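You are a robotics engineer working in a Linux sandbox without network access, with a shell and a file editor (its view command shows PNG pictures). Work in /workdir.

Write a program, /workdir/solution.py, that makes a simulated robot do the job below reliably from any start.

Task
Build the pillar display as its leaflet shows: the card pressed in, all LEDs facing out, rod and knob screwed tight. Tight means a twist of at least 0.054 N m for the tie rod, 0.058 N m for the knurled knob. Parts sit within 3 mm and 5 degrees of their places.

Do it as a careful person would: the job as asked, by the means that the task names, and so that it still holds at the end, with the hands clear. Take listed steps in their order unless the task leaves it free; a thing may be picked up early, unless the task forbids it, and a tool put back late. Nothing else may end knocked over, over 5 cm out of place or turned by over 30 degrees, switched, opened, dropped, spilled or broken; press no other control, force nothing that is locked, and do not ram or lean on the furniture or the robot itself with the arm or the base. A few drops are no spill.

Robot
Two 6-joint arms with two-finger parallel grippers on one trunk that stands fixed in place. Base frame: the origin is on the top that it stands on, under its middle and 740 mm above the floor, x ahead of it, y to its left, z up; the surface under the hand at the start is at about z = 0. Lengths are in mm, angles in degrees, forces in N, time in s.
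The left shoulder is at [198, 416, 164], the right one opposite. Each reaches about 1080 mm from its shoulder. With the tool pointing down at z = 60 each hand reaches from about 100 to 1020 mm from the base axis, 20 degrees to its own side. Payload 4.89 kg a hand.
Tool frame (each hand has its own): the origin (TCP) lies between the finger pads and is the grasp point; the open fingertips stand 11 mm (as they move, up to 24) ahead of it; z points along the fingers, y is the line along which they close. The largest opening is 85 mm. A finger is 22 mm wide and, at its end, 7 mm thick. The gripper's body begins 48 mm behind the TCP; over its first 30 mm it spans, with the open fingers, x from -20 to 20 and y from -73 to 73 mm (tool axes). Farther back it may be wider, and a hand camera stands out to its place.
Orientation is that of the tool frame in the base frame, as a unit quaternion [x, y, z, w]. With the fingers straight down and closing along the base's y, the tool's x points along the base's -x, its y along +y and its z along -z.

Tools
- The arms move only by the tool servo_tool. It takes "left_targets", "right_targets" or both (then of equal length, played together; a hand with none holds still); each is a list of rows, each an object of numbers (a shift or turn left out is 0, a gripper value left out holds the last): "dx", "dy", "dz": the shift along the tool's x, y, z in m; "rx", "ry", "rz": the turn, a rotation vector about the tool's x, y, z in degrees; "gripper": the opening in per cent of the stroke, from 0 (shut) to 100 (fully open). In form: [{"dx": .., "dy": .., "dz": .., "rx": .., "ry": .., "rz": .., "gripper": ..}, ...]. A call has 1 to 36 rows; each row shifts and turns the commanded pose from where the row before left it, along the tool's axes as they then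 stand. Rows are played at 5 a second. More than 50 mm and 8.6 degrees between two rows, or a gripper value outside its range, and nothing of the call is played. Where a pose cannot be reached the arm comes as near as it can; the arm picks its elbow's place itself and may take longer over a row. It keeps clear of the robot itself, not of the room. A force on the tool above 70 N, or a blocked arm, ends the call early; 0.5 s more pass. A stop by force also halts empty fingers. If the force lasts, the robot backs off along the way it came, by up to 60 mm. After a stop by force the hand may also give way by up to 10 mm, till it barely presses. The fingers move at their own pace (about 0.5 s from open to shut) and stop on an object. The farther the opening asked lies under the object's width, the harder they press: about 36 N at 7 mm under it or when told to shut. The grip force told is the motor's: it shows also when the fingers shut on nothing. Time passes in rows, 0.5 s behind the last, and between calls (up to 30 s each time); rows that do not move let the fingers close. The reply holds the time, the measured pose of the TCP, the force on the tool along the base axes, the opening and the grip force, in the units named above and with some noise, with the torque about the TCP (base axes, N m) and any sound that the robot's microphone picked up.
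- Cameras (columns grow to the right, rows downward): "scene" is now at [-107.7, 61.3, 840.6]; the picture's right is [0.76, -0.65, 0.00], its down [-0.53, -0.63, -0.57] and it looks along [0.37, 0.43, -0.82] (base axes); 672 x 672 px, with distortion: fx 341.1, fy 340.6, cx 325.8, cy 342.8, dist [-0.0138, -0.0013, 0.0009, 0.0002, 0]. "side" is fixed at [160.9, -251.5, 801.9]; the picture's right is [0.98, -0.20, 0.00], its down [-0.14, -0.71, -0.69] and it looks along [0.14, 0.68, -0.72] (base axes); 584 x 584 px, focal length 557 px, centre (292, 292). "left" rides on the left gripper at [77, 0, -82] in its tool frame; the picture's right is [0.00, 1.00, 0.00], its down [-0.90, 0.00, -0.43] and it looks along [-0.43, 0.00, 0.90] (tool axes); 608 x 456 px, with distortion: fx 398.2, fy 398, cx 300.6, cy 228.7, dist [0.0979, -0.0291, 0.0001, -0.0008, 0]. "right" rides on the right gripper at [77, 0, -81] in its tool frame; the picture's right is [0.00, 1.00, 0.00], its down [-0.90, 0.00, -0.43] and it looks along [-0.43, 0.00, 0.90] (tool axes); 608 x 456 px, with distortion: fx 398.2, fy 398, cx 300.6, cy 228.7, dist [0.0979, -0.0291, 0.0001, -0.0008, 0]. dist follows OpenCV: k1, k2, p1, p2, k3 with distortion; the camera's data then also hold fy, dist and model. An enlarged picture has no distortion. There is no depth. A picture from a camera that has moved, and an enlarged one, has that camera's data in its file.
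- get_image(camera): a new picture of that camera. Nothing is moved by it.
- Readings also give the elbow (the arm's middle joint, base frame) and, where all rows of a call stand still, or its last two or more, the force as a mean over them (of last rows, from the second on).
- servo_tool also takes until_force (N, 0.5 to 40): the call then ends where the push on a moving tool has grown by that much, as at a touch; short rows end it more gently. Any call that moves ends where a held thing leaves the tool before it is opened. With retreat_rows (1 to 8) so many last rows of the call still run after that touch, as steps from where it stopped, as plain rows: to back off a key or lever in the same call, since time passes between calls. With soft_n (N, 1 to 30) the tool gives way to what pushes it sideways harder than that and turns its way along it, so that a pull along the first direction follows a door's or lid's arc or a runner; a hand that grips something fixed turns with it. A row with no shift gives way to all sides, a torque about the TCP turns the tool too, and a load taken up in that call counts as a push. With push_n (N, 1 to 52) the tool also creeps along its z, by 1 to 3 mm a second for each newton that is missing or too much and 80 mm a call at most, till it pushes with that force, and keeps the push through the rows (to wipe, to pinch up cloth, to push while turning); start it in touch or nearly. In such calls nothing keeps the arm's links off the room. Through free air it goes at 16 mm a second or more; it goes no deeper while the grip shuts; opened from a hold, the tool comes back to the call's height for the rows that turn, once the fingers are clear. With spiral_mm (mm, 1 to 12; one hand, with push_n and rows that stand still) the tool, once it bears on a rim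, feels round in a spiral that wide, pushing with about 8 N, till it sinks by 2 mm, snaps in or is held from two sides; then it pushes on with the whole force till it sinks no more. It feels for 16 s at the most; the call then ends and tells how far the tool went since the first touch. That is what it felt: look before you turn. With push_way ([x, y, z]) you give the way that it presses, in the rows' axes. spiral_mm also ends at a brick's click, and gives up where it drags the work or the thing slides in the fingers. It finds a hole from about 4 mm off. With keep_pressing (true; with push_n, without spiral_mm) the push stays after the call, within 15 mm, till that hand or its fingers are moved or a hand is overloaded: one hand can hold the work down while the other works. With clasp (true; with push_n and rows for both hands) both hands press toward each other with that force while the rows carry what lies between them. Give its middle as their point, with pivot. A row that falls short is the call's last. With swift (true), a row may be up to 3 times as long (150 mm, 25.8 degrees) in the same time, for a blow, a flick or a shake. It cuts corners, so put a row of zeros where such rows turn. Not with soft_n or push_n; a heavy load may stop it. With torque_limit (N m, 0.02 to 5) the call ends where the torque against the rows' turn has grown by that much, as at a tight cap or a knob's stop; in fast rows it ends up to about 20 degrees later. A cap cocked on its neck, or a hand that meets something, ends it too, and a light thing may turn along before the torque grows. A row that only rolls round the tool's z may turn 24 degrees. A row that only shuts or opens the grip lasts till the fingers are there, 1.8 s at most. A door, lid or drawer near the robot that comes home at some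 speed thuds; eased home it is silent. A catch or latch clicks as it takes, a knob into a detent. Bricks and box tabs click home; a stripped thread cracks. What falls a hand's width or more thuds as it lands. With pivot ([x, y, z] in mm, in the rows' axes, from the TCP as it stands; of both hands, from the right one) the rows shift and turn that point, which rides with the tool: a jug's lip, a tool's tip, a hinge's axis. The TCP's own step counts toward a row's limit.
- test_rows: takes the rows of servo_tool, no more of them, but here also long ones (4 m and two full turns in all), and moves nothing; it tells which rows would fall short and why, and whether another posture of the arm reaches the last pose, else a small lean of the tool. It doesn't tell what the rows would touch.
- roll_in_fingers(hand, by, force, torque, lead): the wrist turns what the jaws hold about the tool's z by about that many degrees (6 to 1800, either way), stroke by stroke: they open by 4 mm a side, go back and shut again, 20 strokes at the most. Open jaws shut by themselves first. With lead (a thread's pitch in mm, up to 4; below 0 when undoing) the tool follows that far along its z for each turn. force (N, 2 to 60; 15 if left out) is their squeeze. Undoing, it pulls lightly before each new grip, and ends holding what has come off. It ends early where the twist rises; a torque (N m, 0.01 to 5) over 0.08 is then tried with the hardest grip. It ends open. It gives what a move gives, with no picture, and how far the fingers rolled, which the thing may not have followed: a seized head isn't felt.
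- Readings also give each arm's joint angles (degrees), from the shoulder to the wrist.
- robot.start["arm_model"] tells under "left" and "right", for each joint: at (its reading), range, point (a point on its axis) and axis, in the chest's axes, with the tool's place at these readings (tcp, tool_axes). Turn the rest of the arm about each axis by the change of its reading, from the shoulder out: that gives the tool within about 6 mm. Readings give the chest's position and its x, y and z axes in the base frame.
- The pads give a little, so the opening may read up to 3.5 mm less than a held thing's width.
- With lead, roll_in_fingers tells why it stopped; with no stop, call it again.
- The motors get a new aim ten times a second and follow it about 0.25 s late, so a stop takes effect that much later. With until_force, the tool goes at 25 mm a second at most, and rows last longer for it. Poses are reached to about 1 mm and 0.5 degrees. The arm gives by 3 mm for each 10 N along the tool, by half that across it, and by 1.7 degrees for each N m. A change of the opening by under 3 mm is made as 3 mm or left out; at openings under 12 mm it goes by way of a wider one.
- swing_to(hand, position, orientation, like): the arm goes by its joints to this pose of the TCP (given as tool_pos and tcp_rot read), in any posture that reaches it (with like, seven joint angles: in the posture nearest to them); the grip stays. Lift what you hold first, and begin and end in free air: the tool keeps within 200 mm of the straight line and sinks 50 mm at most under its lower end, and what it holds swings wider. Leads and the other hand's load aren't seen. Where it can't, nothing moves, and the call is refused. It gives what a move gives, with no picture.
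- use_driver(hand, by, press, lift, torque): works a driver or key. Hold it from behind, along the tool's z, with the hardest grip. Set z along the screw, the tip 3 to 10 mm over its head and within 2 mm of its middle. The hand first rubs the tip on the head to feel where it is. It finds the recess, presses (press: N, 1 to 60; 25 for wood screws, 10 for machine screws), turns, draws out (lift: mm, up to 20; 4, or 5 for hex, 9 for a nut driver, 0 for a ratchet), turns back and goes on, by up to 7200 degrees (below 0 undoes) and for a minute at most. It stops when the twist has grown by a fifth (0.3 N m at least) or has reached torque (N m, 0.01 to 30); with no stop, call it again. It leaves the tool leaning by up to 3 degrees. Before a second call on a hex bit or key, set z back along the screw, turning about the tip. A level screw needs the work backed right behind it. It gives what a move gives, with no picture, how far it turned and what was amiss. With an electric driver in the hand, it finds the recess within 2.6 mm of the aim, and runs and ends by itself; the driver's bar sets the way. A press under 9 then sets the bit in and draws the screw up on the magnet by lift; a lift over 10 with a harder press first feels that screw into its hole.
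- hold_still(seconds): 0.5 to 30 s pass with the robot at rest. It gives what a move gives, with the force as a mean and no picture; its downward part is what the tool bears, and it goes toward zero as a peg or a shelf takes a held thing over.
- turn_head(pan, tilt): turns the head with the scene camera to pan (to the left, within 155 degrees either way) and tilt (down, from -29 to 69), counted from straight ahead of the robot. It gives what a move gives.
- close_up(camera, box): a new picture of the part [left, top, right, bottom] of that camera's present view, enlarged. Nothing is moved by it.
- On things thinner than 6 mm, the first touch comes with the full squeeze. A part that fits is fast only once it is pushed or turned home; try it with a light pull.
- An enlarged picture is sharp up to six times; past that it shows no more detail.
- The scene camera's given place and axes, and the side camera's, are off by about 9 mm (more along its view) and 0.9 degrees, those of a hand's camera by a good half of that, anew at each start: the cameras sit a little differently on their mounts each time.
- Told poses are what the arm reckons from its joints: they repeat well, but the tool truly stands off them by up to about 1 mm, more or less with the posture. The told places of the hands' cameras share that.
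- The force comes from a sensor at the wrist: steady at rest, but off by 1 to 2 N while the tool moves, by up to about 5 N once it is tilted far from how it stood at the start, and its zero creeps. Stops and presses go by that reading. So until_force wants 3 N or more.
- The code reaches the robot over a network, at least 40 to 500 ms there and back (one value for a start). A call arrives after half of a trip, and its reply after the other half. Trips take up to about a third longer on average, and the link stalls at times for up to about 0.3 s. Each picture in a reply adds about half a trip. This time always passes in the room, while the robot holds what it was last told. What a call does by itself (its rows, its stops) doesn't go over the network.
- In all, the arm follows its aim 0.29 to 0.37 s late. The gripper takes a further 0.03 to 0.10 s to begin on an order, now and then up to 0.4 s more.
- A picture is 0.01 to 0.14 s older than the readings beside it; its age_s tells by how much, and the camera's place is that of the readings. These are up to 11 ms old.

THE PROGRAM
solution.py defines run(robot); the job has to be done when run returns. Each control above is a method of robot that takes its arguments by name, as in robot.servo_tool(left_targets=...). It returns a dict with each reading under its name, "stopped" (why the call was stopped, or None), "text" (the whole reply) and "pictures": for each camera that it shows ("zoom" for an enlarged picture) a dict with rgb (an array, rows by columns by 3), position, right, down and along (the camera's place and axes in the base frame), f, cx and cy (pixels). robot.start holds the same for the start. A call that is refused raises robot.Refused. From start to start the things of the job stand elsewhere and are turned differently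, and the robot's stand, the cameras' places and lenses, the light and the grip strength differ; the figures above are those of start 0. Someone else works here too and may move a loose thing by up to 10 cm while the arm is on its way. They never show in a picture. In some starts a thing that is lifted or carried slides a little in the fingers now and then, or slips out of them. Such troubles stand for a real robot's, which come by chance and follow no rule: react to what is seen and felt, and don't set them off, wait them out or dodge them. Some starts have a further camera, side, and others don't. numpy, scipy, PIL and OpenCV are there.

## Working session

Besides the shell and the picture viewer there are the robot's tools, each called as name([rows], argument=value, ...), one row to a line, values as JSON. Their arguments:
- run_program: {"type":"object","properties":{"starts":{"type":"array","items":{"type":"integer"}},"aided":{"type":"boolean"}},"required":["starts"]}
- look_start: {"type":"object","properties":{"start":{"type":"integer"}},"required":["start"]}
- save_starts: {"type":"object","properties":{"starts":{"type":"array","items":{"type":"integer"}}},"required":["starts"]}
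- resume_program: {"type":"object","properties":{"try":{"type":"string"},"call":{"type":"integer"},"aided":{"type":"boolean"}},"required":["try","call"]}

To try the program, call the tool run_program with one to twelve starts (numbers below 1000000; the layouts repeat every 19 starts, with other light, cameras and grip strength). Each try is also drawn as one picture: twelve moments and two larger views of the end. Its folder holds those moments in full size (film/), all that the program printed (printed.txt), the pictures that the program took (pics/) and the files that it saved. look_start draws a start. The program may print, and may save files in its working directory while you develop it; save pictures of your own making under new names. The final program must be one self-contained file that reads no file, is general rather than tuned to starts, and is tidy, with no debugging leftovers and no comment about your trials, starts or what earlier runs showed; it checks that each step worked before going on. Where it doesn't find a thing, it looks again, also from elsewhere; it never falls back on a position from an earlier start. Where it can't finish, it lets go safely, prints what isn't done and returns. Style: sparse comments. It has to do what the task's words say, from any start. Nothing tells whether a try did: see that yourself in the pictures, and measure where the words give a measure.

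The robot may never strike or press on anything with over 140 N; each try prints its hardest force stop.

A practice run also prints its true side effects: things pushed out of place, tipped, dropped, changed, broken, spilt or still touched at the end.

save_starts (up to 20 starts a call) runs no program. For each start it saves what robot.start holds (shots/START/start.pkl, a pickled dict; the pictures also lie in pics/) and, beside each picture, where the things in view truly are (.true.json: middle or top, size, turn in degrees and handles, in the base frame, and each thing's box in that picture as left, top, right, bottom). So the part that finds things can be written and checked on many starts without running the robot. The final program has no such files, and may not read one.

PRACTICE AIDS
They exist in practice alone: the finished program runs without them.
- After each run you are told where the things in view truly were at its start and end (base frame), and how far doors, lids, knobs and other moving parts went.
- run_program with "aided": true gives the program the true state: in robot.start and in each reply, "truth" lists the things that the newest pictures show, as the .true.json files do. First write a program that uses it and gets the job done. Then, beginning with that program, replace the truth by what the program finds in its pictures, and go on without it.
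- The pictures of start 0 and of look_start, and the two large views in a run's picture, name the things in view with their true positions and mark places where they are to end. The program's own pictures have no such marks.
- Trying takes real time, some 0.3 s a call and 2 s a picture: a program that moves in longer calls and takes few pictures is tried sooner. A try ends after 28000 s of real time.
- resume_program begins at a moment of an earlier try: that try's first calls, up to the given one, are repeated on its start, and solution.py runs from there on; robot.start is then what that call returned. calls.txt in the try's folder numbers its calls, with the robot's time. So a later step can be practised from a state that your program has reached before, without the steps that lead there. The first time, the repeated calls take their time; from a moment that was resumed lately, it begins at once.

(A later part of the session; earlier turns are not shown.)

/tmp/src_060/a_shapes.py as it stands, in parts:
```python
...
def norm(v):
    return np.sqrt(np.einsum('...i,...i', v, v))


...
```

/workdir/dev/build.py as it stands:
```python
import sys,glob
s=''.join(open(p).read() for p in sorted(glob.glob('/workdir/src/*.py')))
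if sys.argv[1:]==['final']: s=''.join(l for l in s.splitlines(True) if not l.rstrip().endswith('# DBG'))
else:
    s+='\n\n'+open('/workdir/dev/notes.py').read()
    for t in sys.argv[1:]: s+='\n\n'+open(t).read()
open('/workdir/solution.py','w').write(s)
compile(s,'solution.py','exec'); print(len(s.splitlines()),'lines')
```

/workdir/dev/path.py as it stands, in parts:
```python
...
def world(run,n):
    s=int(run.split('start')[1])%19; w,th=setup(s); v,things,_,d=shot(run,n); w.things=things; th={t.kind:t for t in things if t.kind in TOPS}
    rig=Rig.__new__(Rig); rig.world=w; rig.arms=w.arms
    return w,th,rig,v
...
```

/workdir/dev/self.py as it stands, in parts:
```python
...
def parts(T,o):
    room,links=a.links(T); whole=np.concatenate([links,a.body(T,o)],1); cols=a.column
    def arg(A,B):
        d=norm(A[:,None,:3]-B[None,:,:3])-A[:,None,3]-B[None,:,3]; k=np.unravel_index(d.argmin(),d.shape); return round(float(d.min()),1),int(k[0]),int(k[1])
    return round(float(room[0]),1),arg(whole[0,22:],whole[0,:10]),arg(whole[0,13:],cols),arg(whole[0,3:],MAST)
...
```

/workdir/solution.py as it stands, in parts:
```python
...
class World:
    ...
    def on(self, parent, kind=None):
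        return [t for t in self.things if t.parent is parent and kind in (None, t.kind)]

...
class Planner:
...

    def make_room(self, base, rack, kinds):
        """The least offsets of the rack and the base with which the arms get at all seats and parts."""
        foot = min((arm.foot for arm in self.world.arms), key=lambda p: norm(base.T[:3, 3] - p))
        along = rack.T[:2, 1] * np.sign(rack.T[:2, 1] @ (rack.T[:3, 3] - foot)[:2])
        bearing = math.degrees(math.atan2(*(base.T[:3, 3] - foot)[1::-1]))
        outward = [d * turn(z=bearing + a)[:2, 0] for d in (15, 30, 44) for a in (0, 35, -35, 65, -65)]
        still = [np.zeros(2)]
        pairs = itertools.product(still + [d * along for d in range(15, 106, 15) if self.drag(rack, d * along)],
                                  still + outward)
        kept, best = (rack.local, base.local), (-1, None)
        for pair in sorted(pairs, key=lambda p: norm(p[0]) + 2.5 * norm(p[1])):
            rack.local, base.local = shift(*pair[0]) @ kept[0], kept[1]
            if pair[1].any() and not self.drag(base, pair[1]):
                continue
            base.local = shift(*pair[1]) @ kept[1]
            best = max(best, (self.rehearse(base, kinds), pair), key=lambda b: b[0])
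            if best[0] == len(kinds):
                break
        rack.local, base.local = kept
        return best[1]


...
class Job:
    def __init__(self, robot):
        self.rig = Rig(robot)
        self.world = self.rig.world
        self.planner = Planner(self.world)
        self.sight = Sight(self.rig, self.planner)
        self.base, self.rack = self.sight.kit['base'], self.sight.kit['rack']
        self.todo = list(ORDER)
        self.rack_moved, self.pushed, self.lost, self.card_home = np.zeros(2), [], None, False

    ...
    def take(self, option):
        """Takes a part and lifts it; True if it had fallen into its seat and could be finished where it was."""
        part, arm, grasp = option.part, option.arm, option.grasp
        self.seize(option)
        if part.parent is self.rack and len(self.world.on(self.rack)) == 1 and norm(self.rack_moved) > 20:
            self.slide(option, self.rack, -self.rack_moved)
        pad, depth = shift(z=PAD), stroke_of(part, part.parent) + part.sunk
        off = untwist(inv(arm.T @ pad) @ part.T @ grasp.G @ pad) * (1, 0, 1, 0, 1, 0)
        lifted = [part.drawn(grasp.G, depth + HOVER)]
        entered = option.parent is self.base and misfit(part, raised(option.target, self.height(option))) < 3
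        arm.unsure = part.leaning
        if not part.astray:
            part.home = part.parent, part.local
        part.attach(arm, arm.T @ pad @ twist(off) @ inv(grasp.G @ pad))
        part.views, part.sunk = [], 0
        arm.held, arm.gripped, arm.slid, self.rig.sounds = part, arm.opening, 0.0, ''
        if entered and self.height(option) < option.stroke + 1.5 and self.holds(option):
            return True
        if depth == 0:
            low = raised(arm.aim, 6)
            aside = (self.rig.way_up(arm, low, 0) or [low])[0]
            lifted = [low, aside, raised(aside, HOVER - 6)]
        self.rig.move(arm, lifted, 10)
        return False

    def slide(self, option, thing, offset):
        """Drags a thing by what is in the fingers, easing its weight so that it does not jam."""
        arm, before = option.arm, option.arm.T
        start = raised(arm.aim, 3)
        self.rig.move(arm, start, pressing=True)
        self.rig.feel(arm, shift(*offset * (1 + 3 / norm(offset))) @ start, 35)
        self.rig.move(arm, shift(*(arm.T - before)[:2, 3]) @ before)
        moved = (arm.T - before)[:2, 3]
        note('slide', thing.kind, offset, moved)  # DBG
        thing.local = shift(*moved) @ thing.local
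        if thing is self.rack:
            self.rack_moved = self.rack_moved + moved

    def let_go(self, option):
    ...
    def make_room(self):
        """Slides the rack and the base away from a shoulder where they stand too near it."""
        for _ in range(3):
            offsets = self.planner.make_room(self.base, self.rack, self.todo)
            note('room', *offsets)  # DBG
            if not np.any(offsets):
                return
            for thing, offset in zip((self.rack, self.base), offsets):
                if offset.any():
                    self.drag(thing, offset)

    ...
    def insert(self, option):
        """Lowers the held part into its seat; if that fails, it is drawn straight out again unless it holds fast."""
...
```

```bash
cd /workdir; for d in runs/0[3-6]*; do if grep -q "slide base" $d/log.txt 2>/dev/null; then echo "$d $(grep 'slide base' $d/log.txt | sed 's/.*\] \[/[/' | tr '\n' ' ')"; fi; done; echo; for d in runs/0[4-6]*; do if grep -q "slide rack" $d/log.txt 2>/dev/null; then echo "$d $(grep 'slide rack' $d/log.txt | sed 's/.*\] \[/[/' | tr '\n' ' ')"; fi; done
```

```text
runs/032_start38 [30.   5.3] 
runs/051_start110 [25.9 19.9] 
runs/051_start114 [30.2  4.6] 
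runs/054_start129 [25.  19.3] 
runs/054_start133 [31.   5.7] 
runs/056_start129 [25.5 21.5] 
runs/058_start148 [25.4 19.4] 
runs/060_start152 [29.5  5.5] [13.7 -6.5] 

runs/040_start68 [46.5 -4.6] [-48.4   5.7] 
runs/043_start68 [46.3 -6.2] 
runs/044_start101 [16.7 -0.4] 
runs/044_start103 [59.3 13. ] [-62.2 -12.3] 
runs/045_start68 [46.5 -5.5] [-48.4   6. ] 
runs/050_start105 [16.8 -0.6] 
runs/050_start106 [47.8 -5.3] [16.4 -1.4] [-66.2   5.4] 
runs/050_start107 [17.  -0.5] 
runs/051_start110 [74.5 19.6] [-76.2 -19. ] 
runs/051_start113 [15.8 -0.7] 
runs/052_start120 [17.6 -0.7] 
runs/053_start122 [59.9 13.5] [-61.7 -13.7] 
runs/053_start124 [32.2 -2.4] [-33.6   3.4] 
runs/053_start125 [47.2 -7.2] [-48.8   8.8] 
runs/053_start126 [16.4 -0.9] 
runs/054_start129 [74.6 19. ] [-77.2 -18.8] 
runs/055_start139 [17.1 -0.5] 
runs/056_start105 [16.1 -1.1] 
runs/056_start129 [74.9 18.7] [-76.4 -18.6] 
runs/057_start141 [60.9 12.4] [-62.6 -12.1] 
runs/057_start143 [17.2 -0.2] 
runs/057_start144 [46.2 -7.1] [-47.7   7.9] 
runs/057_start145 [17.  -1.5] 
runs/058_start145 [16.5 -1.6] 
runs/058_start148 [74.4 17.9] [-77.3 -19.3] 
runs/059_start1013 [17.  -0.1] 
runs/059_start1021 [ 23.4 -39.5] 
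```

```bash
cd /workdir; ls; ls runs/060_start152; cat runs/060_start152/errs.txt | head; head -30 runs/060_start152/calls.txt
```

```text
dev
pics
runs
shots
solution.py
src
start0
summ.py
summ2.py
calls.txt
dbg
errs.txt
film
film.png
log.txt
pics
printed.txt
solution.py
trace.txt
('left', 20, [2.999, 121.937, 172.194, 15.432, -15.842, 87.518], [-0.099, 0.063, -0.394, -0.036, -0.014, 0.184], [1.544, 540.228, 719.657, -0.348, 0.001, 0.003])
('right', 8, [-18.328, -15.537, 139.094, 6.479, -19.324, 38.16], [0.028, -0.163, -0.394, -0.194, 0.169, -0.077], [0.672, 420.976, 719.969, -0.345, -0.001, -0.001])
('left', 6, [-110.871, -42.454, 15.176, -9.125, 26.362, 6.928], [0.802, -0.002, -0.152, -0.106, 0.143, -0.017], [1.542, 540.718, 719.65, -0.172, 0.474, 0.002])
('right', 8, [-10.12, 132.626, 15.176, 14.394, 23.885, 7.021], [-0.06, 0.16, 0.148, -0.032, -0.1, 0.014], [0.673, 539.979, 720.276, -0.176, 0.47, -0.0])
('left', 12, [220.792, -6.438, 0.046, -1.447, -53.206, -9.486], [-0.231, 0.037, 0.148, 0.04, -0.023, -0.198], [1.543, 540.149, 720.079, -0.173, -0.472, -0.005])
('right', 12, [11.401, -271.383, -0.044, -41.59, -33.097, -9.35], [-0.144, 0.395, 0.248, 0.114, -0.024, -0.177], [0.673, 380.226, 720.331, -0.174, -0.471, -0.004])
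('left', 7, [7.483, -116.018, 17.986, -32.079, -2.088, 0.419], [0.155, 0.044, 0.717, 0.376, 0.085, 0.08], [1.542, 538.702, 721.426, 0.376, -0.523, 0.003])
('right', 7, [9.908, -6.022, 17.956, -22.333, 23.146, 0.424], [0.592, 0.099, -0.083, 0.001, -0.07, 0.165], [0.674, 500.009, 719.902, 0.382, -0.525, 0.003])
('left', 8, [-121.121, -8.832, -30.276, 0.669, 27.791, -11.262], [0.33, -0.238, -0.022, -0.256, -0.098, -0.16], [1.542, 540.806, 719.576, 0.388, -0.001, -0.003])
('right', 9, [-53.94, 111.949, -30.036, 21.733, 17.384, -11.276], [0.354, 0.72, 0.078, -0.183, 0.175, -0.028], [0.675, 541.814, 719.68, 0.388, -0.0, -0.001])
1 1.2 s turn_head
2 1.4 s close_up
3 1.7 s close_up
4 2.0 s close_up
5 2.3 s close_up
6 14.9 s turn_head
7 15.1 s close_up
8 15.4 s close_up
9 15.8 s close_up
10 16.1 s close_up
11 31.1 s servo_tool
12 31.3 s close_up
13 35.9 s servo_tool
14 36.1 s close_up
15 42.5 s servo_tool
16 42.7 s close_up
17 47.8 s servo_tool
18 48.0 s close_up
19 55.6 s servo_tool
20 55.8 s close_up
21 61.1 s servo_tool
22 61.2 s close_up
23 65.7 s servo_tool
24 65.9 s close_up
25 70.5 s servo_tool
26 70.7 s close_up
27 76.0 s servo_tool
28 76.2 s close_up
29 81.2 s servo_tool
30 81.4 s close_up
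```

```bash
cd /workdir; python3 - <<'E'
import sys; sys.path.insert(0,'dev'); from ed import *
sub('h', "self.rack_moved, self.pushed, self.lost, self.card_home = np.zeros(2), [], None, False", 
 "self.moved = {self.base: np.zeros(2), self.rack: np.zeros(2)}\n        self.pushed, self.lost, self.card_home = [], None, False")
sub('h', """len(self.world.on(self.rack)) == 1 and norm(self.rack_moved) > 20:
            self.slide(option, self.rack, -self.rack_moved)""", """len(self.world.on(self.rack)) == 1 and norm(self.moved[self.rack]) > 20:
            self.slide(option, self.rack, -self.moved[self.rack])""")
sub('h', """        if thing is self.rack:
            self.rack_moved = self.rack_moved + moved
""", """        self.moved[thing] = self.moved[thing] + moved
""")
sub('h', "self.planner.make_room(self.base, self.rack, self.todo)", "self.planner.make_room(self.base, self.rack, self.todo, self.moved[self.base])")
sub('c', """    def make_room(self, base, rack, kinds):
        \"\"\"The least offsets of the rack and the base with which the arms get at all seats and parts.\"\"\"""",
"""    def make_room(self, base, rack, kinds, moved):
        \"\"\"The least offsets of the rack and the base with which the arms get at all seats and parts.

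        The base, which has been moved by so much already, stays within 5 cm of where it stood.
        \"\"\"""")
sub('c', "still + outward)", "still + [offset for offset in outward if norm(moved + offset) < 46])")
E
grep -n "rack_moved\|make_room" src/*.py dev/*.py | head -20; grep -n "class Thing" -A45 src/a_shapes.py; grep -n "#" solution.py | grep -v DBG | cut -c1-170 | head -70
```

```text
src/c_plan.py:321:    def make_room(self, base, rack, kinds, moved):
src/h_job.py:126:    def make_room(self):
src/h_job.py:129:            offsets = self.planner.make_room(self.base, self.rack, self.todo, self.moved[self.base])
src/h_job.py:143:        self.make_room()
src/h_job.py:195:            self.make_room()
dev/plan_test.py:17:    r,b=p.make_room(base,th['rack'],ORDER); t1=time.time()
175:class Thing:
176-    """A thing that lies on the table (no parent) or rides on another thing or in a hand."""
177-
178-    def __init__(self, kind, local, parent=None):
179-        self.kind, self.local, self.parent = kind, local, parent
180-        self.shape = SHAPES[kind]
181-        self.home = None if parent is None else (parent, local)
182-        self.views, self.sunk = [], 0  # of a stray part: the pictures that show it, and how deep it may stick
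183-
184-    @property
185-    def T(self):
186-        return self.local if self.parent is None else self.parent.T @ self.local
187-
188-    def attach(self, parent, T):
189-        self.parent = parent
190-        self.local = T if parent is None else inv(parent.T) @ T
191-
192-    @property
193-    def astray(self):
194-        return self.parent is None and bool(self.views)
195-
196-    @property
197-    def leaning(self):
198-        return np.abs(self.T[2, :3]).max() < 0.995
199-
200-    @property
201-    def upright(self):
202-        return self.T[2, 2] > 0.85
203-
204-    @property
205-    def solid(self):
206-        return self.T, self.shape.boxes
207-
208-    def corners(self):
209-        return apply(self.T, lattice(*self.shape.bounds.T))
210-
211-    def skin(self):
212-        return apply(self.T, lattice(*np.linspace(*self.shape.bounds, 7).T))
213-
214-    def drawn(self, G, distance):
215-        """The tool's pose in a grasp G, drawn back along an upright part, or else upward along the pads."""
216-        y = (self.T @ G)[:3, 1]
217-        return shift(*distance * (self.T[:3, 2] if self.upright else (UP - y[2] * y) / (1 - y[2] ** 2))) @ self.T @ G
218-
219-
220-def end_for_end(part):
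23:# ---------------------------------------------------------------- poses
88:# ---------------------------------------------------------------- the kit
167:# How far above its seat a part meets the mouth that takes it.
169:# Turns about its own axis that leave a part the same.
182:        self.views, self.sunk = [], 0  # of a stray part: the pictures that show it, and how deep it may stick
269:# ---------------------------------------------------------------- the arms
271:PAD = 12.0  # a grasp's point lies this far ahead of the TCP
272:SAG = 24.0  # how far a part may slide in the fingers and still be held
274:OVERHEAD = 190.0  # above everything on the table
325:    HOUSING = ((70, 64), (115, 72), (147, 77))  # the shoulder as balls along its axis
433:        self.shunned = {arm: [] for arm in arms}  # poses that an arm has failed to get to
502:# ---------------------------------------------------------------- choosing grasps
504:SPARE, LOOSE = 18.0, 8.0  # the opening over a part's width when taking it and when letting go
505:FIRST_TURN = range(0, 151, 15)  # the steps of the turn that starts a thread
578:        self.rim = self.stroke - 1  # the least height at which the part has stood beside its seat
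723:                if (way @ T[:3, :2] * T[2, :2]).max() < 0.08:  # the lowest corner leads, so as not to ride up
842:# ---------------------------------------------------------------- pictures
1050:# ---------------------------------------------------------------- finding things on the table
1053:SURE = {'base': 0.7, 'holder': 0.6, 'rack': 0.42, 'cap': 0.65, 'knob': 0.75}  # the score of a plain find
1054:# The height of a thing's top, its half sizes, its colour, and the turns that have to be told apart.
1234:# ---------------------------------------------------------------- finding a part that has fallen
1236:# Long edges by which a part is hooked onto a line in space.
1245:# Colours on a part: where they are, and on which face along y (0 for any).
1257:# The things that may show each colour.
1598:    tall = part.shape.height > 100 or edge_on  # else a swing does not show
1649:# ---------------------------------------------------------------- moving
1957:# ---------------------------------------------------------------- looking
2355:# ---------------------------------------------------------------- the job
2357:TIGHT = 0.08  # N m
2605:            if swingable and heights[-1] < heights[0] - 1.5:  # it is giving way in the fingers
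2872:        a+=[f"#{NOTES['n']}"]
```

```bash
cd /workdir; python3 dev/build.py final; python3 dev/unused.py | tail -2; python3 dev/build.py
```

```text
2819 lines
default only persist attempts
[]
2912 lines
```

run_program(starts=[157,158,159,160,161,162])

```text
start 157: the program ran to its end; ended at 1251 s after 417 calls; force stops 0; side effects: none; picture: runs/061_start157/film.png
truly, at the start (base frame, mm): pillar base middle [338.0, -77.0, 21.0], turned 38.0 degrees; corner post middle [351.0, 220.0, 75.0], turned -102.0 degrees; corner post middle [340.0, 166.0, 75.0], turned -102.0 degrees; corner post middle [414.0, 206.0, 75.0], turned -102.0 degrees; corner post middle [402.0, 153.0, 75.0], turned -102.0 degrees; narrow led module middle [289.0, -250.0, 64.0], turned -90.0 degrees; narrow led module middle [343.0, -251.0, 64.0], turned -90.0 degrees; narrow led module middle [397.0, -251.0, 64.0], turned -90.0 degrees; narrow led module middle [451.0, -251.0, 64.0], turned -90.0 degrees; pillar cap middle [207.0, -405.0, 13.0], turned -78.0 degrees; player card middle [391.0, 99.0, 34.0], turned -102.0 degrees; tie rod middle [325.0, 115.0, 83.0], turned -102.0 degrees; knurled knob middle [444.0, -373.0, 9.0], turned 128.0 degrees; pillar leaflet middle [620.0, -38.0, 133.0], turned -92.0 degrees; post holder middle [371.0, 159.0, 14.0], turned -102.0 degrees; carrying handle middle [471.0, -620.0, 26.0], turned -90.0 degrees
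truly, at the end (base frame, mm): pillar base middle [338.0, -77.0, 21.0], turned 38.0 degrees; corner post middle [285.0, -71.0, 85.0], turned -142.0 degrees; corner post middle [344.0, -24.0, 85.0], turned -142.0 degrees; corner post middle [331.0, -130.0, 85.0], turned -142.0 degrees; corner post middle [390.0, -84.0, 85.0], turned -141.0 degrees; narrow led module middle [361.0, -107.0, 94.0], turned 38.0 degrees; narrow led module middle [315.0, -47.0, 94.0], turned -142.0 degrees; narrow led module middle [367.0, -54.0, 94.0], turned 128.0 degrees; narrow led module middle [309.0, -101.0, 94.0], turned -52.0 degrees; pillar cap middle [338.0, -77.0, 161.0], turned -52.0 degrees; player card middle [326.0, -64.0, 65.0], turned 38.0 degrees; tie rod middle [338.0, -77.0, 105.0], turned -95.0 degrees; knurled knob middle [338.0, -77.0, 183.0], turned 138.0 degrees; module holder middle [370.0, -251.0, 14.0], turned -90.0 degrees; pillar leaflet middle [620.0, -38.0, 133.0], turned -92.0 degrees; post holder middle [371.0, 159.0, 14.0], turned -102.0 degrees
Trying again: the rod has slid in the fingers.
Trying again: the post left the fingers.
Trying again: the post has slid in the fingers.
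Trying again: the post left the fingers.
The pillar display is built.

start 158: the program ran to its end; ended at 1069 s after 378 calls; force stops 0; side effects: none; picture: runs/061_start158/film.png
truly, at the start (base frame, mm): pillar base middle [347.0, 459.0, 21.0], turned -54.0 degrees; corner post middle [354.0, 747.0, 75.0], turned -115.0 degrees; corner post middle [331.0, 697.0, 75.0], turned -115.0 degrees; corner post middle [412.0, 720.0, 75.0], turned -115.0 degrees; corner post middle [389.0, 670.0, 75.0], turned -115.0 degrees; narrow led module middle [243.0, 287.0, 64.0], turned -92.0 degrees; narrow led module middle [297.0, 285.0, 64.0], turned -92.0 degrees; narrow led module middle [351.0, 283.0, 64.0], turned -92.0 degrees; narrow led module middle [405.0, 280.0, 64.0], turned -92.0 degrees; pillar cap middle [362.0, 136.0, 13.0], turned 34.0 degrees; player card middle [366.0, 620.0, 34.0], turned -115.0 degrees; tie rod middle [306.0, 650.0, 83.0], turned -115.0 degrees; knurled knob middle [562.0, 204.0, 9.0], turned 6.0 degrees; pillar leaflet middle [618.0, 461.0, 133.0], turned -88.0 degrees; carrying handle middle [471.0, -70.0, 26.0], turned -90.0 degrees; side lock middle [409.0, -38.0, 16.0], turned -90.0 degrees
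truly, at the end (base frame, mm): pillar base middle [347.0, 459.0, 21.0], turned -54.0 degrees; corner post middle [355.0, 511.0, 85.0], turned -144.0 degrees; corner post middle [399.0, 451.0, 85.0], turned -144.0 degrees; corner post middle [294.0, 467.0, 85.0], turned -144.0 degrees; corner post middle [339.0, 407.0, 85.0], turned -144.0 degrees; narrow led module middle [378.0, 481.0, 94.0], turned 126.0 degrees; narrow led module middle [369.0, 429.0, 94.0], turned 36.0 degrees; narrow led module middle [325.0, 490.0, 94.0], turned -144.0 degrees; narrow led module middle [316.0, 437.0, 94.0], turned -54.0 degrees; pillar cap middle [346.0, 459.0, 161.0], turned 127.0 degrees; player card middle [361.0, 468.0, 65.0], turned -54.0 degrees; tie rod middle [347.0, 459.0, 105.0], turned -140.0 degrees; knurled knob middle [347.0, 459.0, 182.0], turned 39.0 degrees; module holder middle [340.0, 283.0, 14.0], turned -91.0 degrees; pillar leaflet middle [618.0, 461.0, 133.0], turned -88.0 degrees; post holder middle [361.0, 683.0, 14.0], turned -114.0 degrees
Trying again: the knob has to be looked at again.
The pillar display is built.

start 159: the program ran to its end; ended at 1021 s after 362 calls; force stops 0; side effects: none; picture: runs/061_start159/film.png
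truly, at the start (base frame, mm): pillar base middle [418.0, -95.0, 21.0], turned 78.0 degrees; corner post middle [290.0, 220.0, 75.0], turned -76.0 degrees; corner post middle [303.0, 167.0, 75.0], turned -76.0 degrees; corner post middle [352.0, 236.0, 75.0], turned -76.0 degrees; corner post middle [365.0, 182.0, 75.0], turned -76.0 degrees; narrow led module middle [219.0, -266.0, 64.0], turned -82.0 degrees; narrow led module middle [273.0, -258.0, 64.0], turned -82.0 degrees; narrow led module middle [326.0, -250.0, 64.0], turned -82.0 degrees; narrow led module middle [380.0, -242.0, 64.0], turned -82.0 degrees; pillar cap middle [261.0, -435.0, 13.0], turned 17.0 degrees; player card middle [379.0, 129.0, 34.0], turned -76.0 degrees; tie rod middle [313.0, 115.0, 83.0], turned -76.0 degrees; knurled knob middle [181.0, -73.0, 9.0], turned 85.0 degrees; pillar leaflet middle [620.0, -73.0, 133.0], turned -90.0 degrees; carrying handle middle [471.0, -620.0, 26.0], turned -90.0 degrees; side lock middle [409.0, -588.0, 16.0], turned -90.0 degrees
truly, at the end (base frame, mm): pillar base middle [418.0, -95.0, 21.0], turned 77.0 degrees; corner post middle [446.0, -140.0, 85.0], turned -103.0 degrees; corner post middle [373.0, -124.0, 85.0], turned -104.0 degrees; corner post middle [463.0, -67.0, 85.0], turned -103.0 degrees; corner post middle [390.0, -51.0, 85.0], turned -13.0 degrees; narrow led module middle [409.0, -132.0, 94.0], turned -13.0 degrees; narrow led module middle [455.0, -104.0, 94.0], turned 76.0 degrees; narrow led module middle [427.0, -59.0, 94.0], turned 167.0 degrees; narrow led module middle [382.0, -87.0, 94.0], turned -103.0 degrees; pillar cap middle [418.0, -96.0, 161.0], turned -13.0 degrees; tie rod middle [418.0, -95.0, 105.0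], turned -96.0 degrees; knurled knob middle [418.0, -95.0, 183.0], turned 37.0 degrees; pillar leaflet middle [620.0, -73.0, 133.0], turned -90.0 degrees; module holder middle [300.0, -254.0, 14.0], turned -82.0 degrees; post holder middle [335.0, 175.0, 14.0], turned -76.0 degrees
The pillar display is built.

start 160: the program ran to its end; ended at 1057 s after 351 calls; force stops 0; side effects: none; picture: runs/061_start160/film.png
truly, at the start (base frame, mm): pillar base middle [234.0, 650.0, 21.0], turned 174.0 degrees; corner post middle [346.0, 814.0, 75.0], turned -86.0 degrees; corner post middle [350.0, 759.0, 75.0], turned -86.0 degrees; corner post middle [410.0, 818.0, 75.0], turned -86.0 degrees; corner post middle [413.0, 763.0, 75.0], turned -86.0 degrees; narrow led module middle [231.0, 393.0, 64.0], turned -78.0 degrees; narrow led module middle [284.0, 404.0, 64.0], turned -78.0 degrees; narrow led module middle [337.0, 415.0, 64.0], turned -78.0 degrees; narrow led module middle [390.0, 426.0, 64.0], turned -78.0 degrees; pillar cap middle [376.0, 207.0, 13.0], turned -122.0 degrees; player card middle [418.0, 709.0, 34.0], turned -86.0 degrees; tie rod middle [350.0, 706.0, 83.0], turned -86.0 degrees; knurled knob middle [509.0, 434.0, 9.0], turned 6.0 degrees; module holder middle [310.0, 409.0, 14.0], turned -78.0 degrees; carrying handle middle [471.0, 30.0, 26.0], turned -90.0 degrees; side lock middle [409.0, -2.0, 16.0], turned -90.0 degrees
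truly, at the end (base frame, mm): pillar base middle [234.0, 650.0, 21.0], turned 174.0 degrees; corner post middle [275.0, 684.0, 85.0], turned -96.0 degrees; corner post middle [201.0, 691.0, 85.0], turned -6.0 degrees; corner post middle [268.0, 609.0, 85.0], turned -96.0 degrees; corner post middle [193.0, 616.0, 85.0], turned 174.0 degrees; narrow led module middle [238.0, 687.0, 94.0], turned 174.0 degrees; narrow led module middle [272.0, 647.0, 94.0], turned 84.0 degrees; narrow led module middle [196.0, 654.0, 94.0], turned -96.0 degrees; narrow led module middle [230.0, 613.0, 94.0], turned -6.0 degrees; pillar cap middle [235.0, 650.0, 161.0], turned -6.0 degrees; player card middle [232.0, 633.0, 65.0], turned 174.0 degrees; tie rod middle [234.0, 650.0, 105.0], turned -48.0 degrees; knurled knob middle [234.0, 650.0, 183.0], turned -37.0 degrees; post holder middle [382.0, 761.0, 14.0], turned -86.0 degrees; module holder middle [308.0, 408.0, 14.0], turned -78.0 degrees; pillar leaflet middle [606.0, 679.0, 133.0], turned -91.0 degrees
The pillar display is built.

start 161: the program ran to its end; ended at 1056 s after 333 calls; force stops 0; side effects: none; picture: runs/061_start161/film.png
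truly, at the start (base frame, mm): pillar base middle [384.0, 127.0, 21.0], turned 53.0 degrees; corner post middle [345.0, 440.0, 75.0], turned -106.0 degrees; corner post middle [330.0, 387.0, 75.0], turned -106.0 degrees; corner post middle [407.0, 423.0, 75.0], turned -106.0 degrees; corner post middle [392.0, 370.0, 75.0], turned -106.0 degrees; narrow led module middle [322.0, -73.0, 64.0], turned -92.0 degrees; narrow led module middle [376.0, -75.0, 64.0], turned -92.0 degrees; narrow led module middle [430.0, -77.0, 64.0], turned -92.0 degrees; narrow led module middle [484.0, -78.0, 64.0], turned -92.0 degrees; pillar cap middle [213.0, -157.0, 13.0], turned -178.0 degrees; player card middle [377.0, 317.0, 34.0], turned -106.0 degrees; tie rod middle [312.0, 337.0, 83.0], turned -106.0 degrees; knurled knob middle [217.0, 0.0, 9.0], turned -54.0 degrees; pillar leaflet middle [624.0, 140.0, 133.0], turned -90.0 degrees; module holder middle [403.0, -76.0, 14.0], turned -92.0 degrees; post holder middle [361.0, 379.0, 14.0], turned -106.0 degrees
truly, at the end (base frame, mm): pillar base middle [383.0, 127.0, 21.0], turned 53.0 degrees; corner post middle [331.0, 120.0, 85.0], turned 143.0 degrees; corner post middle [391.0, 74.0, 85.0], turned -126.0 degrees; corner post middle [377.0, 179.0, 85.0], turned -127.0 degrees; corner post middle [436.0, 134.0, 85.0], turned -127.0 degrees; narrow led module middle [361.0, 97.0, 94.0], turned -37.0 degrees; narrow led module middle [407.0, 157.0, 94.0], turned 143.0 degrees; narrow led module middle [414.0, 105.0, 94.0], turned 53.0 degrees; narrow led module middle [354.0, 150.0, 94.0], turned -127.0 degrees; pillar cap middle [384.0, 127.0, 161.0], turned -127.0 degrees; player card middle [370.0, 137.0,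 65.0], turned 52.0 degrees; tie rod middle [383.0, 127.0, 105.0], turned -167.0 degrees; knurled knob middle [383.0, 127.0, 183.0], turned -89.0 degrees; pillar leaflet middle [624.0, 140.0, 133.0], turned -90.0 degrees; module holder middle [403.0, -76.0, 14.0], turned -92.0 degrees; post holder middle [361.0, 379.0, 14.0], turned -106.0 degrees
Trying again: the rack stands otherwise than it was thought to.
The pillar display is built.

start 162: the program ran to its end; ended at 1039 s after 385 calls; force stops 0; side effects: none; picture: runs/061_start162/film.png
truly, at the start (base frame, mm): pillar base middle [300.0, 470.0, 21.0], turned -92.0 degrees; corner post middle [280.0, 762.0, 75.0], turned -91.0 degrees; corner post middle [279.0, 707.0, 75.0], turned -91.0 degrees; corner post middle [344.0, 761.0, 75.0], turned -91.0 degrees; corner post middle [343.0, 706.0, 75.0], turned -91.0 degrees; narrow led module middle [237.0, 284.0, 64.0], turned -94.0 degrees; narrow led module middle [291.0, 280.0, 64.0], turned -94.0 degrees; narrow led module middle [345.0, 277.0, 64.0], turned -94.0 degrees; narrow led module middle [399.0, 274.0, 64.0], turned -94.0 degrees; pillar cap middle [343.0, 129.0, 13.0], turned -83.0 degrees; player card middle [343.0, 651.0, 34.0], turned -91.0 degrees; tie rod middle [276.0, 654.0, 83.0], turned -91.0 degrees; knurled knob middle [416.0, 445.0, 9.0], turned 126.0 degrees; carrying handle middle [471.0, -70.0, 26.0], turned -90.0 degrees; side lock middle [409.0, -38.0, 16.0], turned -90.0 degrees; lock holder middle [435.0, -70.0, 7.0], turned -90.0 degrees
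truly, at the end (base frame, mm): pillar base middle [300.0, 469.0, 21.0], turned -93.0 degrees; corner post middle [336.0, 430.0, 85.0], turned 176.0 degrees; corner post middle [339.0, 505.0, 85.0], turned -93.0 degrees; corner post middle [261.0, 434.0, 85.0], turned -4.0 degrees; corner post middle [264.0, 509.0, 85.0], turned -93.0 degrees; narrow led module middle [338.0, 467.0, 94.0], turned 87.0 degrees; narrow led module middle [302.0, 508.0, 94.0], turned 176.0 degrees; narrow led module middle [298.0, 432.0, 94.0], turned -2.0 degrees; narrow led module middle [263.0, 472.0, 94.0], turned -93.0 degrees; pillar cap middle [301.0, 469.0, 161.0], turned -3.0 degrees; player card middle [317.0, 468.0, 65.0], turned -93.0 degrees; tie rod middle [300.0, 469.0, 105.0], turned -136.0 degrees; knurled knob middle [300.0, 469.0, 183.0], turned 98.0 degrees; module holder middle [334.0, 277.0, 14.0], turned -93.0 degrees; post holder middle [312.0, 706.0, 14.0], turned -90.0 degrees; pillar leaflet middle [585.0, 597.0, 133.0], turned -99.0 degrees
The pillar display is built.
```

```bash
cd /workdir; python3 dev/chk.py 061 2>&1 | tail -70; grep -h "leaflet" runs/061_start162/log.txt runs/057_start143/log.txt runs/053_start124/log.txt runs/050_start105/log.txt | cut -c1-200
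```

```text
== 061_start157
221 hand rod 2 [-1.8 1.8 -31.7 1.0 1.0 -0. ] #17
221 trouble the rod has slid in the fingers
554 dropped post [401.73 152.91 59.92]
557 trouble the post left the fingers
579 far post [402. 153.] 0.73 0.73 0.72 #44
600 near post 0.46 #45
600 found post holder False 0 [402.1 152.5 4.3 -0.1 0.0 -102.3] 
618 pin2 post 0.4 [0.6 0.0 -0.4 -0.0 -0.0 -0.0] n=121 s=0.9 #47
630 hand post 2 [0.1 -0. -20.6 -0. -0.0 -0. ] #49
630 trouble the post has slid in the fingers
644 dropped post [402.12 152.05 14.7 ]
647 trouble the post left the fingers
669 far post [402. 152.] 0.70 0.70 0.70 #52
691 near post 0.51 #53
691 found post holder False 0 [401.6 152.4 4.3 -0.2 -0.0 -102.2] 
709 pin2 post 0.4 [-0.3 -0.3 -0.5 -0.0 -0.0 -0.1] n=121 s=0.9 #55
808 hand module 2 [0.3 -0. 0.8 -0. -0.4 0. ] #72
1015 hand cap 2 [0.5 -0.0 -6.5 -0.5 -1.5 0.0] #106
rolls [900, 900, 192, 1, 900, 900, 214, 7] locates 0 hops 14 end 1246 roll the twist at the wrist rose to
== 061_start158
128 room [14.99 -0.59] [0. 0.]
153 slide rack [14.99 -0.59] [17. -0.8]
804 pin knob 0.0 [-0.8 1.5 -0.0 0.0 -0. 0. ] n=154 s=0.0 #92
808 look knob 0.14 n=128 s=0.16 #93
811 trouble the knob has to be looked at again
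811 choose knob left 4.0 None [448. 559. 0.] 28 20
877 over knob [0. 0.] [-0.0 -0.2 13.7 -0.2 -0.2 -0.1]
rolls [900, 900, 206, 0, 900, 900, 239, 0] locates 1 hops 13 end 1064 roll the twist at the wrist rose to
== 061_start159
116 eye right 5 [3.8 0.5 -8.06 -0.39 0.5 -0.21 -5.27 4. 0.06 0.23] 0.41
116 eye right 5 [3.83 0.5 -8.04 -0.39 0.49 -0.17 -0.02 0.02 0.06 -0.04] 0.40
116 eye right 5 [3.83 0.49 -8.06 -0.39 0.49 -0.18 -0. 0. 0.06 0.01] 0.40
157 hand card 2 [-0.4 0. -2.0 0. 0.5 -0. ] #11
176 pull -5.52 -4.92
186 pull 1.26 0.38
195 pull 1.63 0.5899999999999999
205 pull 1.72 0.9199999999999999
241 hand rod 2 [-0.9 0.9 0.8 0.4 0.4 0. ] #18
246 look base 0.48 n=267 s=0.48 #19
604 hand module 2 [-0.9 -0. 2.2 0. 0.3 0. ] #54
612 hand module 2 [1.1 -0. -1.9 -0. -0.5 -0. ] #57
rolls [900, 900, 191, 0, 900, 900, 241, 0] locates 0 hops 16 end 1016 roll the twist at the wrist rose to
== 061_start160
134 room [58.74 12.23] [0. 0.]
163 slide rack [58.74 12.23] [58.8 13.3]
754 slide rack [-58.8 -13.3] [-61.6 -13.9]
766 hand module 2 [-1.9 0. 0.3 -0. 0.7 0. ] #82
819 hand cap 2 [0.0 0.2 -5.2 -0.0 -0.1 -0.0] #90
rolls [900, 900, 191, 0, 900, 900, 217, 0] locates 0 hops 12 end 1052 roll the twist at the wrist rose to
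== 061_start161
132 trouble the rack stands otherwise than it was thought to
rolls [890, 900, 206, 0, 890, 900, 226, 1] locates 0 hops 12 end 1051 roll the twist at the wrist rose to
== 061_start162
126 room [14.97 -0.94] [0. 0.]
149 slide rack [14.97 -0.94] [16. -1.4]
218 hand rod 2 [-1.2 -0. 0.7 -0. 0.5 -0. ] #21
581 hand module 2 [-3.1 -0. -3.1 0. 1.7 -0. ] #59
620 hand module 2 [-0.5 0. 1.8 0. 0.0 -0. ] #66
634 hand module 2 [4.5 0. -10.8 0. -2.4 -0. ] #69
841 pull -0.31 0.18
rolls [900, 900, 202, 1, 900, 900, 201, 0] locates 0 hops 19 end 1035 roll the twist at the wrist rose to
90 leaflet [586. 599. -98.]
126 leaflet [586. 601. -98.]
77 leaflet [596. 593. -98.]
115 leaflet [586. 601. -98.]
78 leaflet [586. 588. -98.]
119 leaflet [591. 601. -98.]
74 leaflet [581. 604. -98.]
112 leaflet [586. 602. -98.]
```

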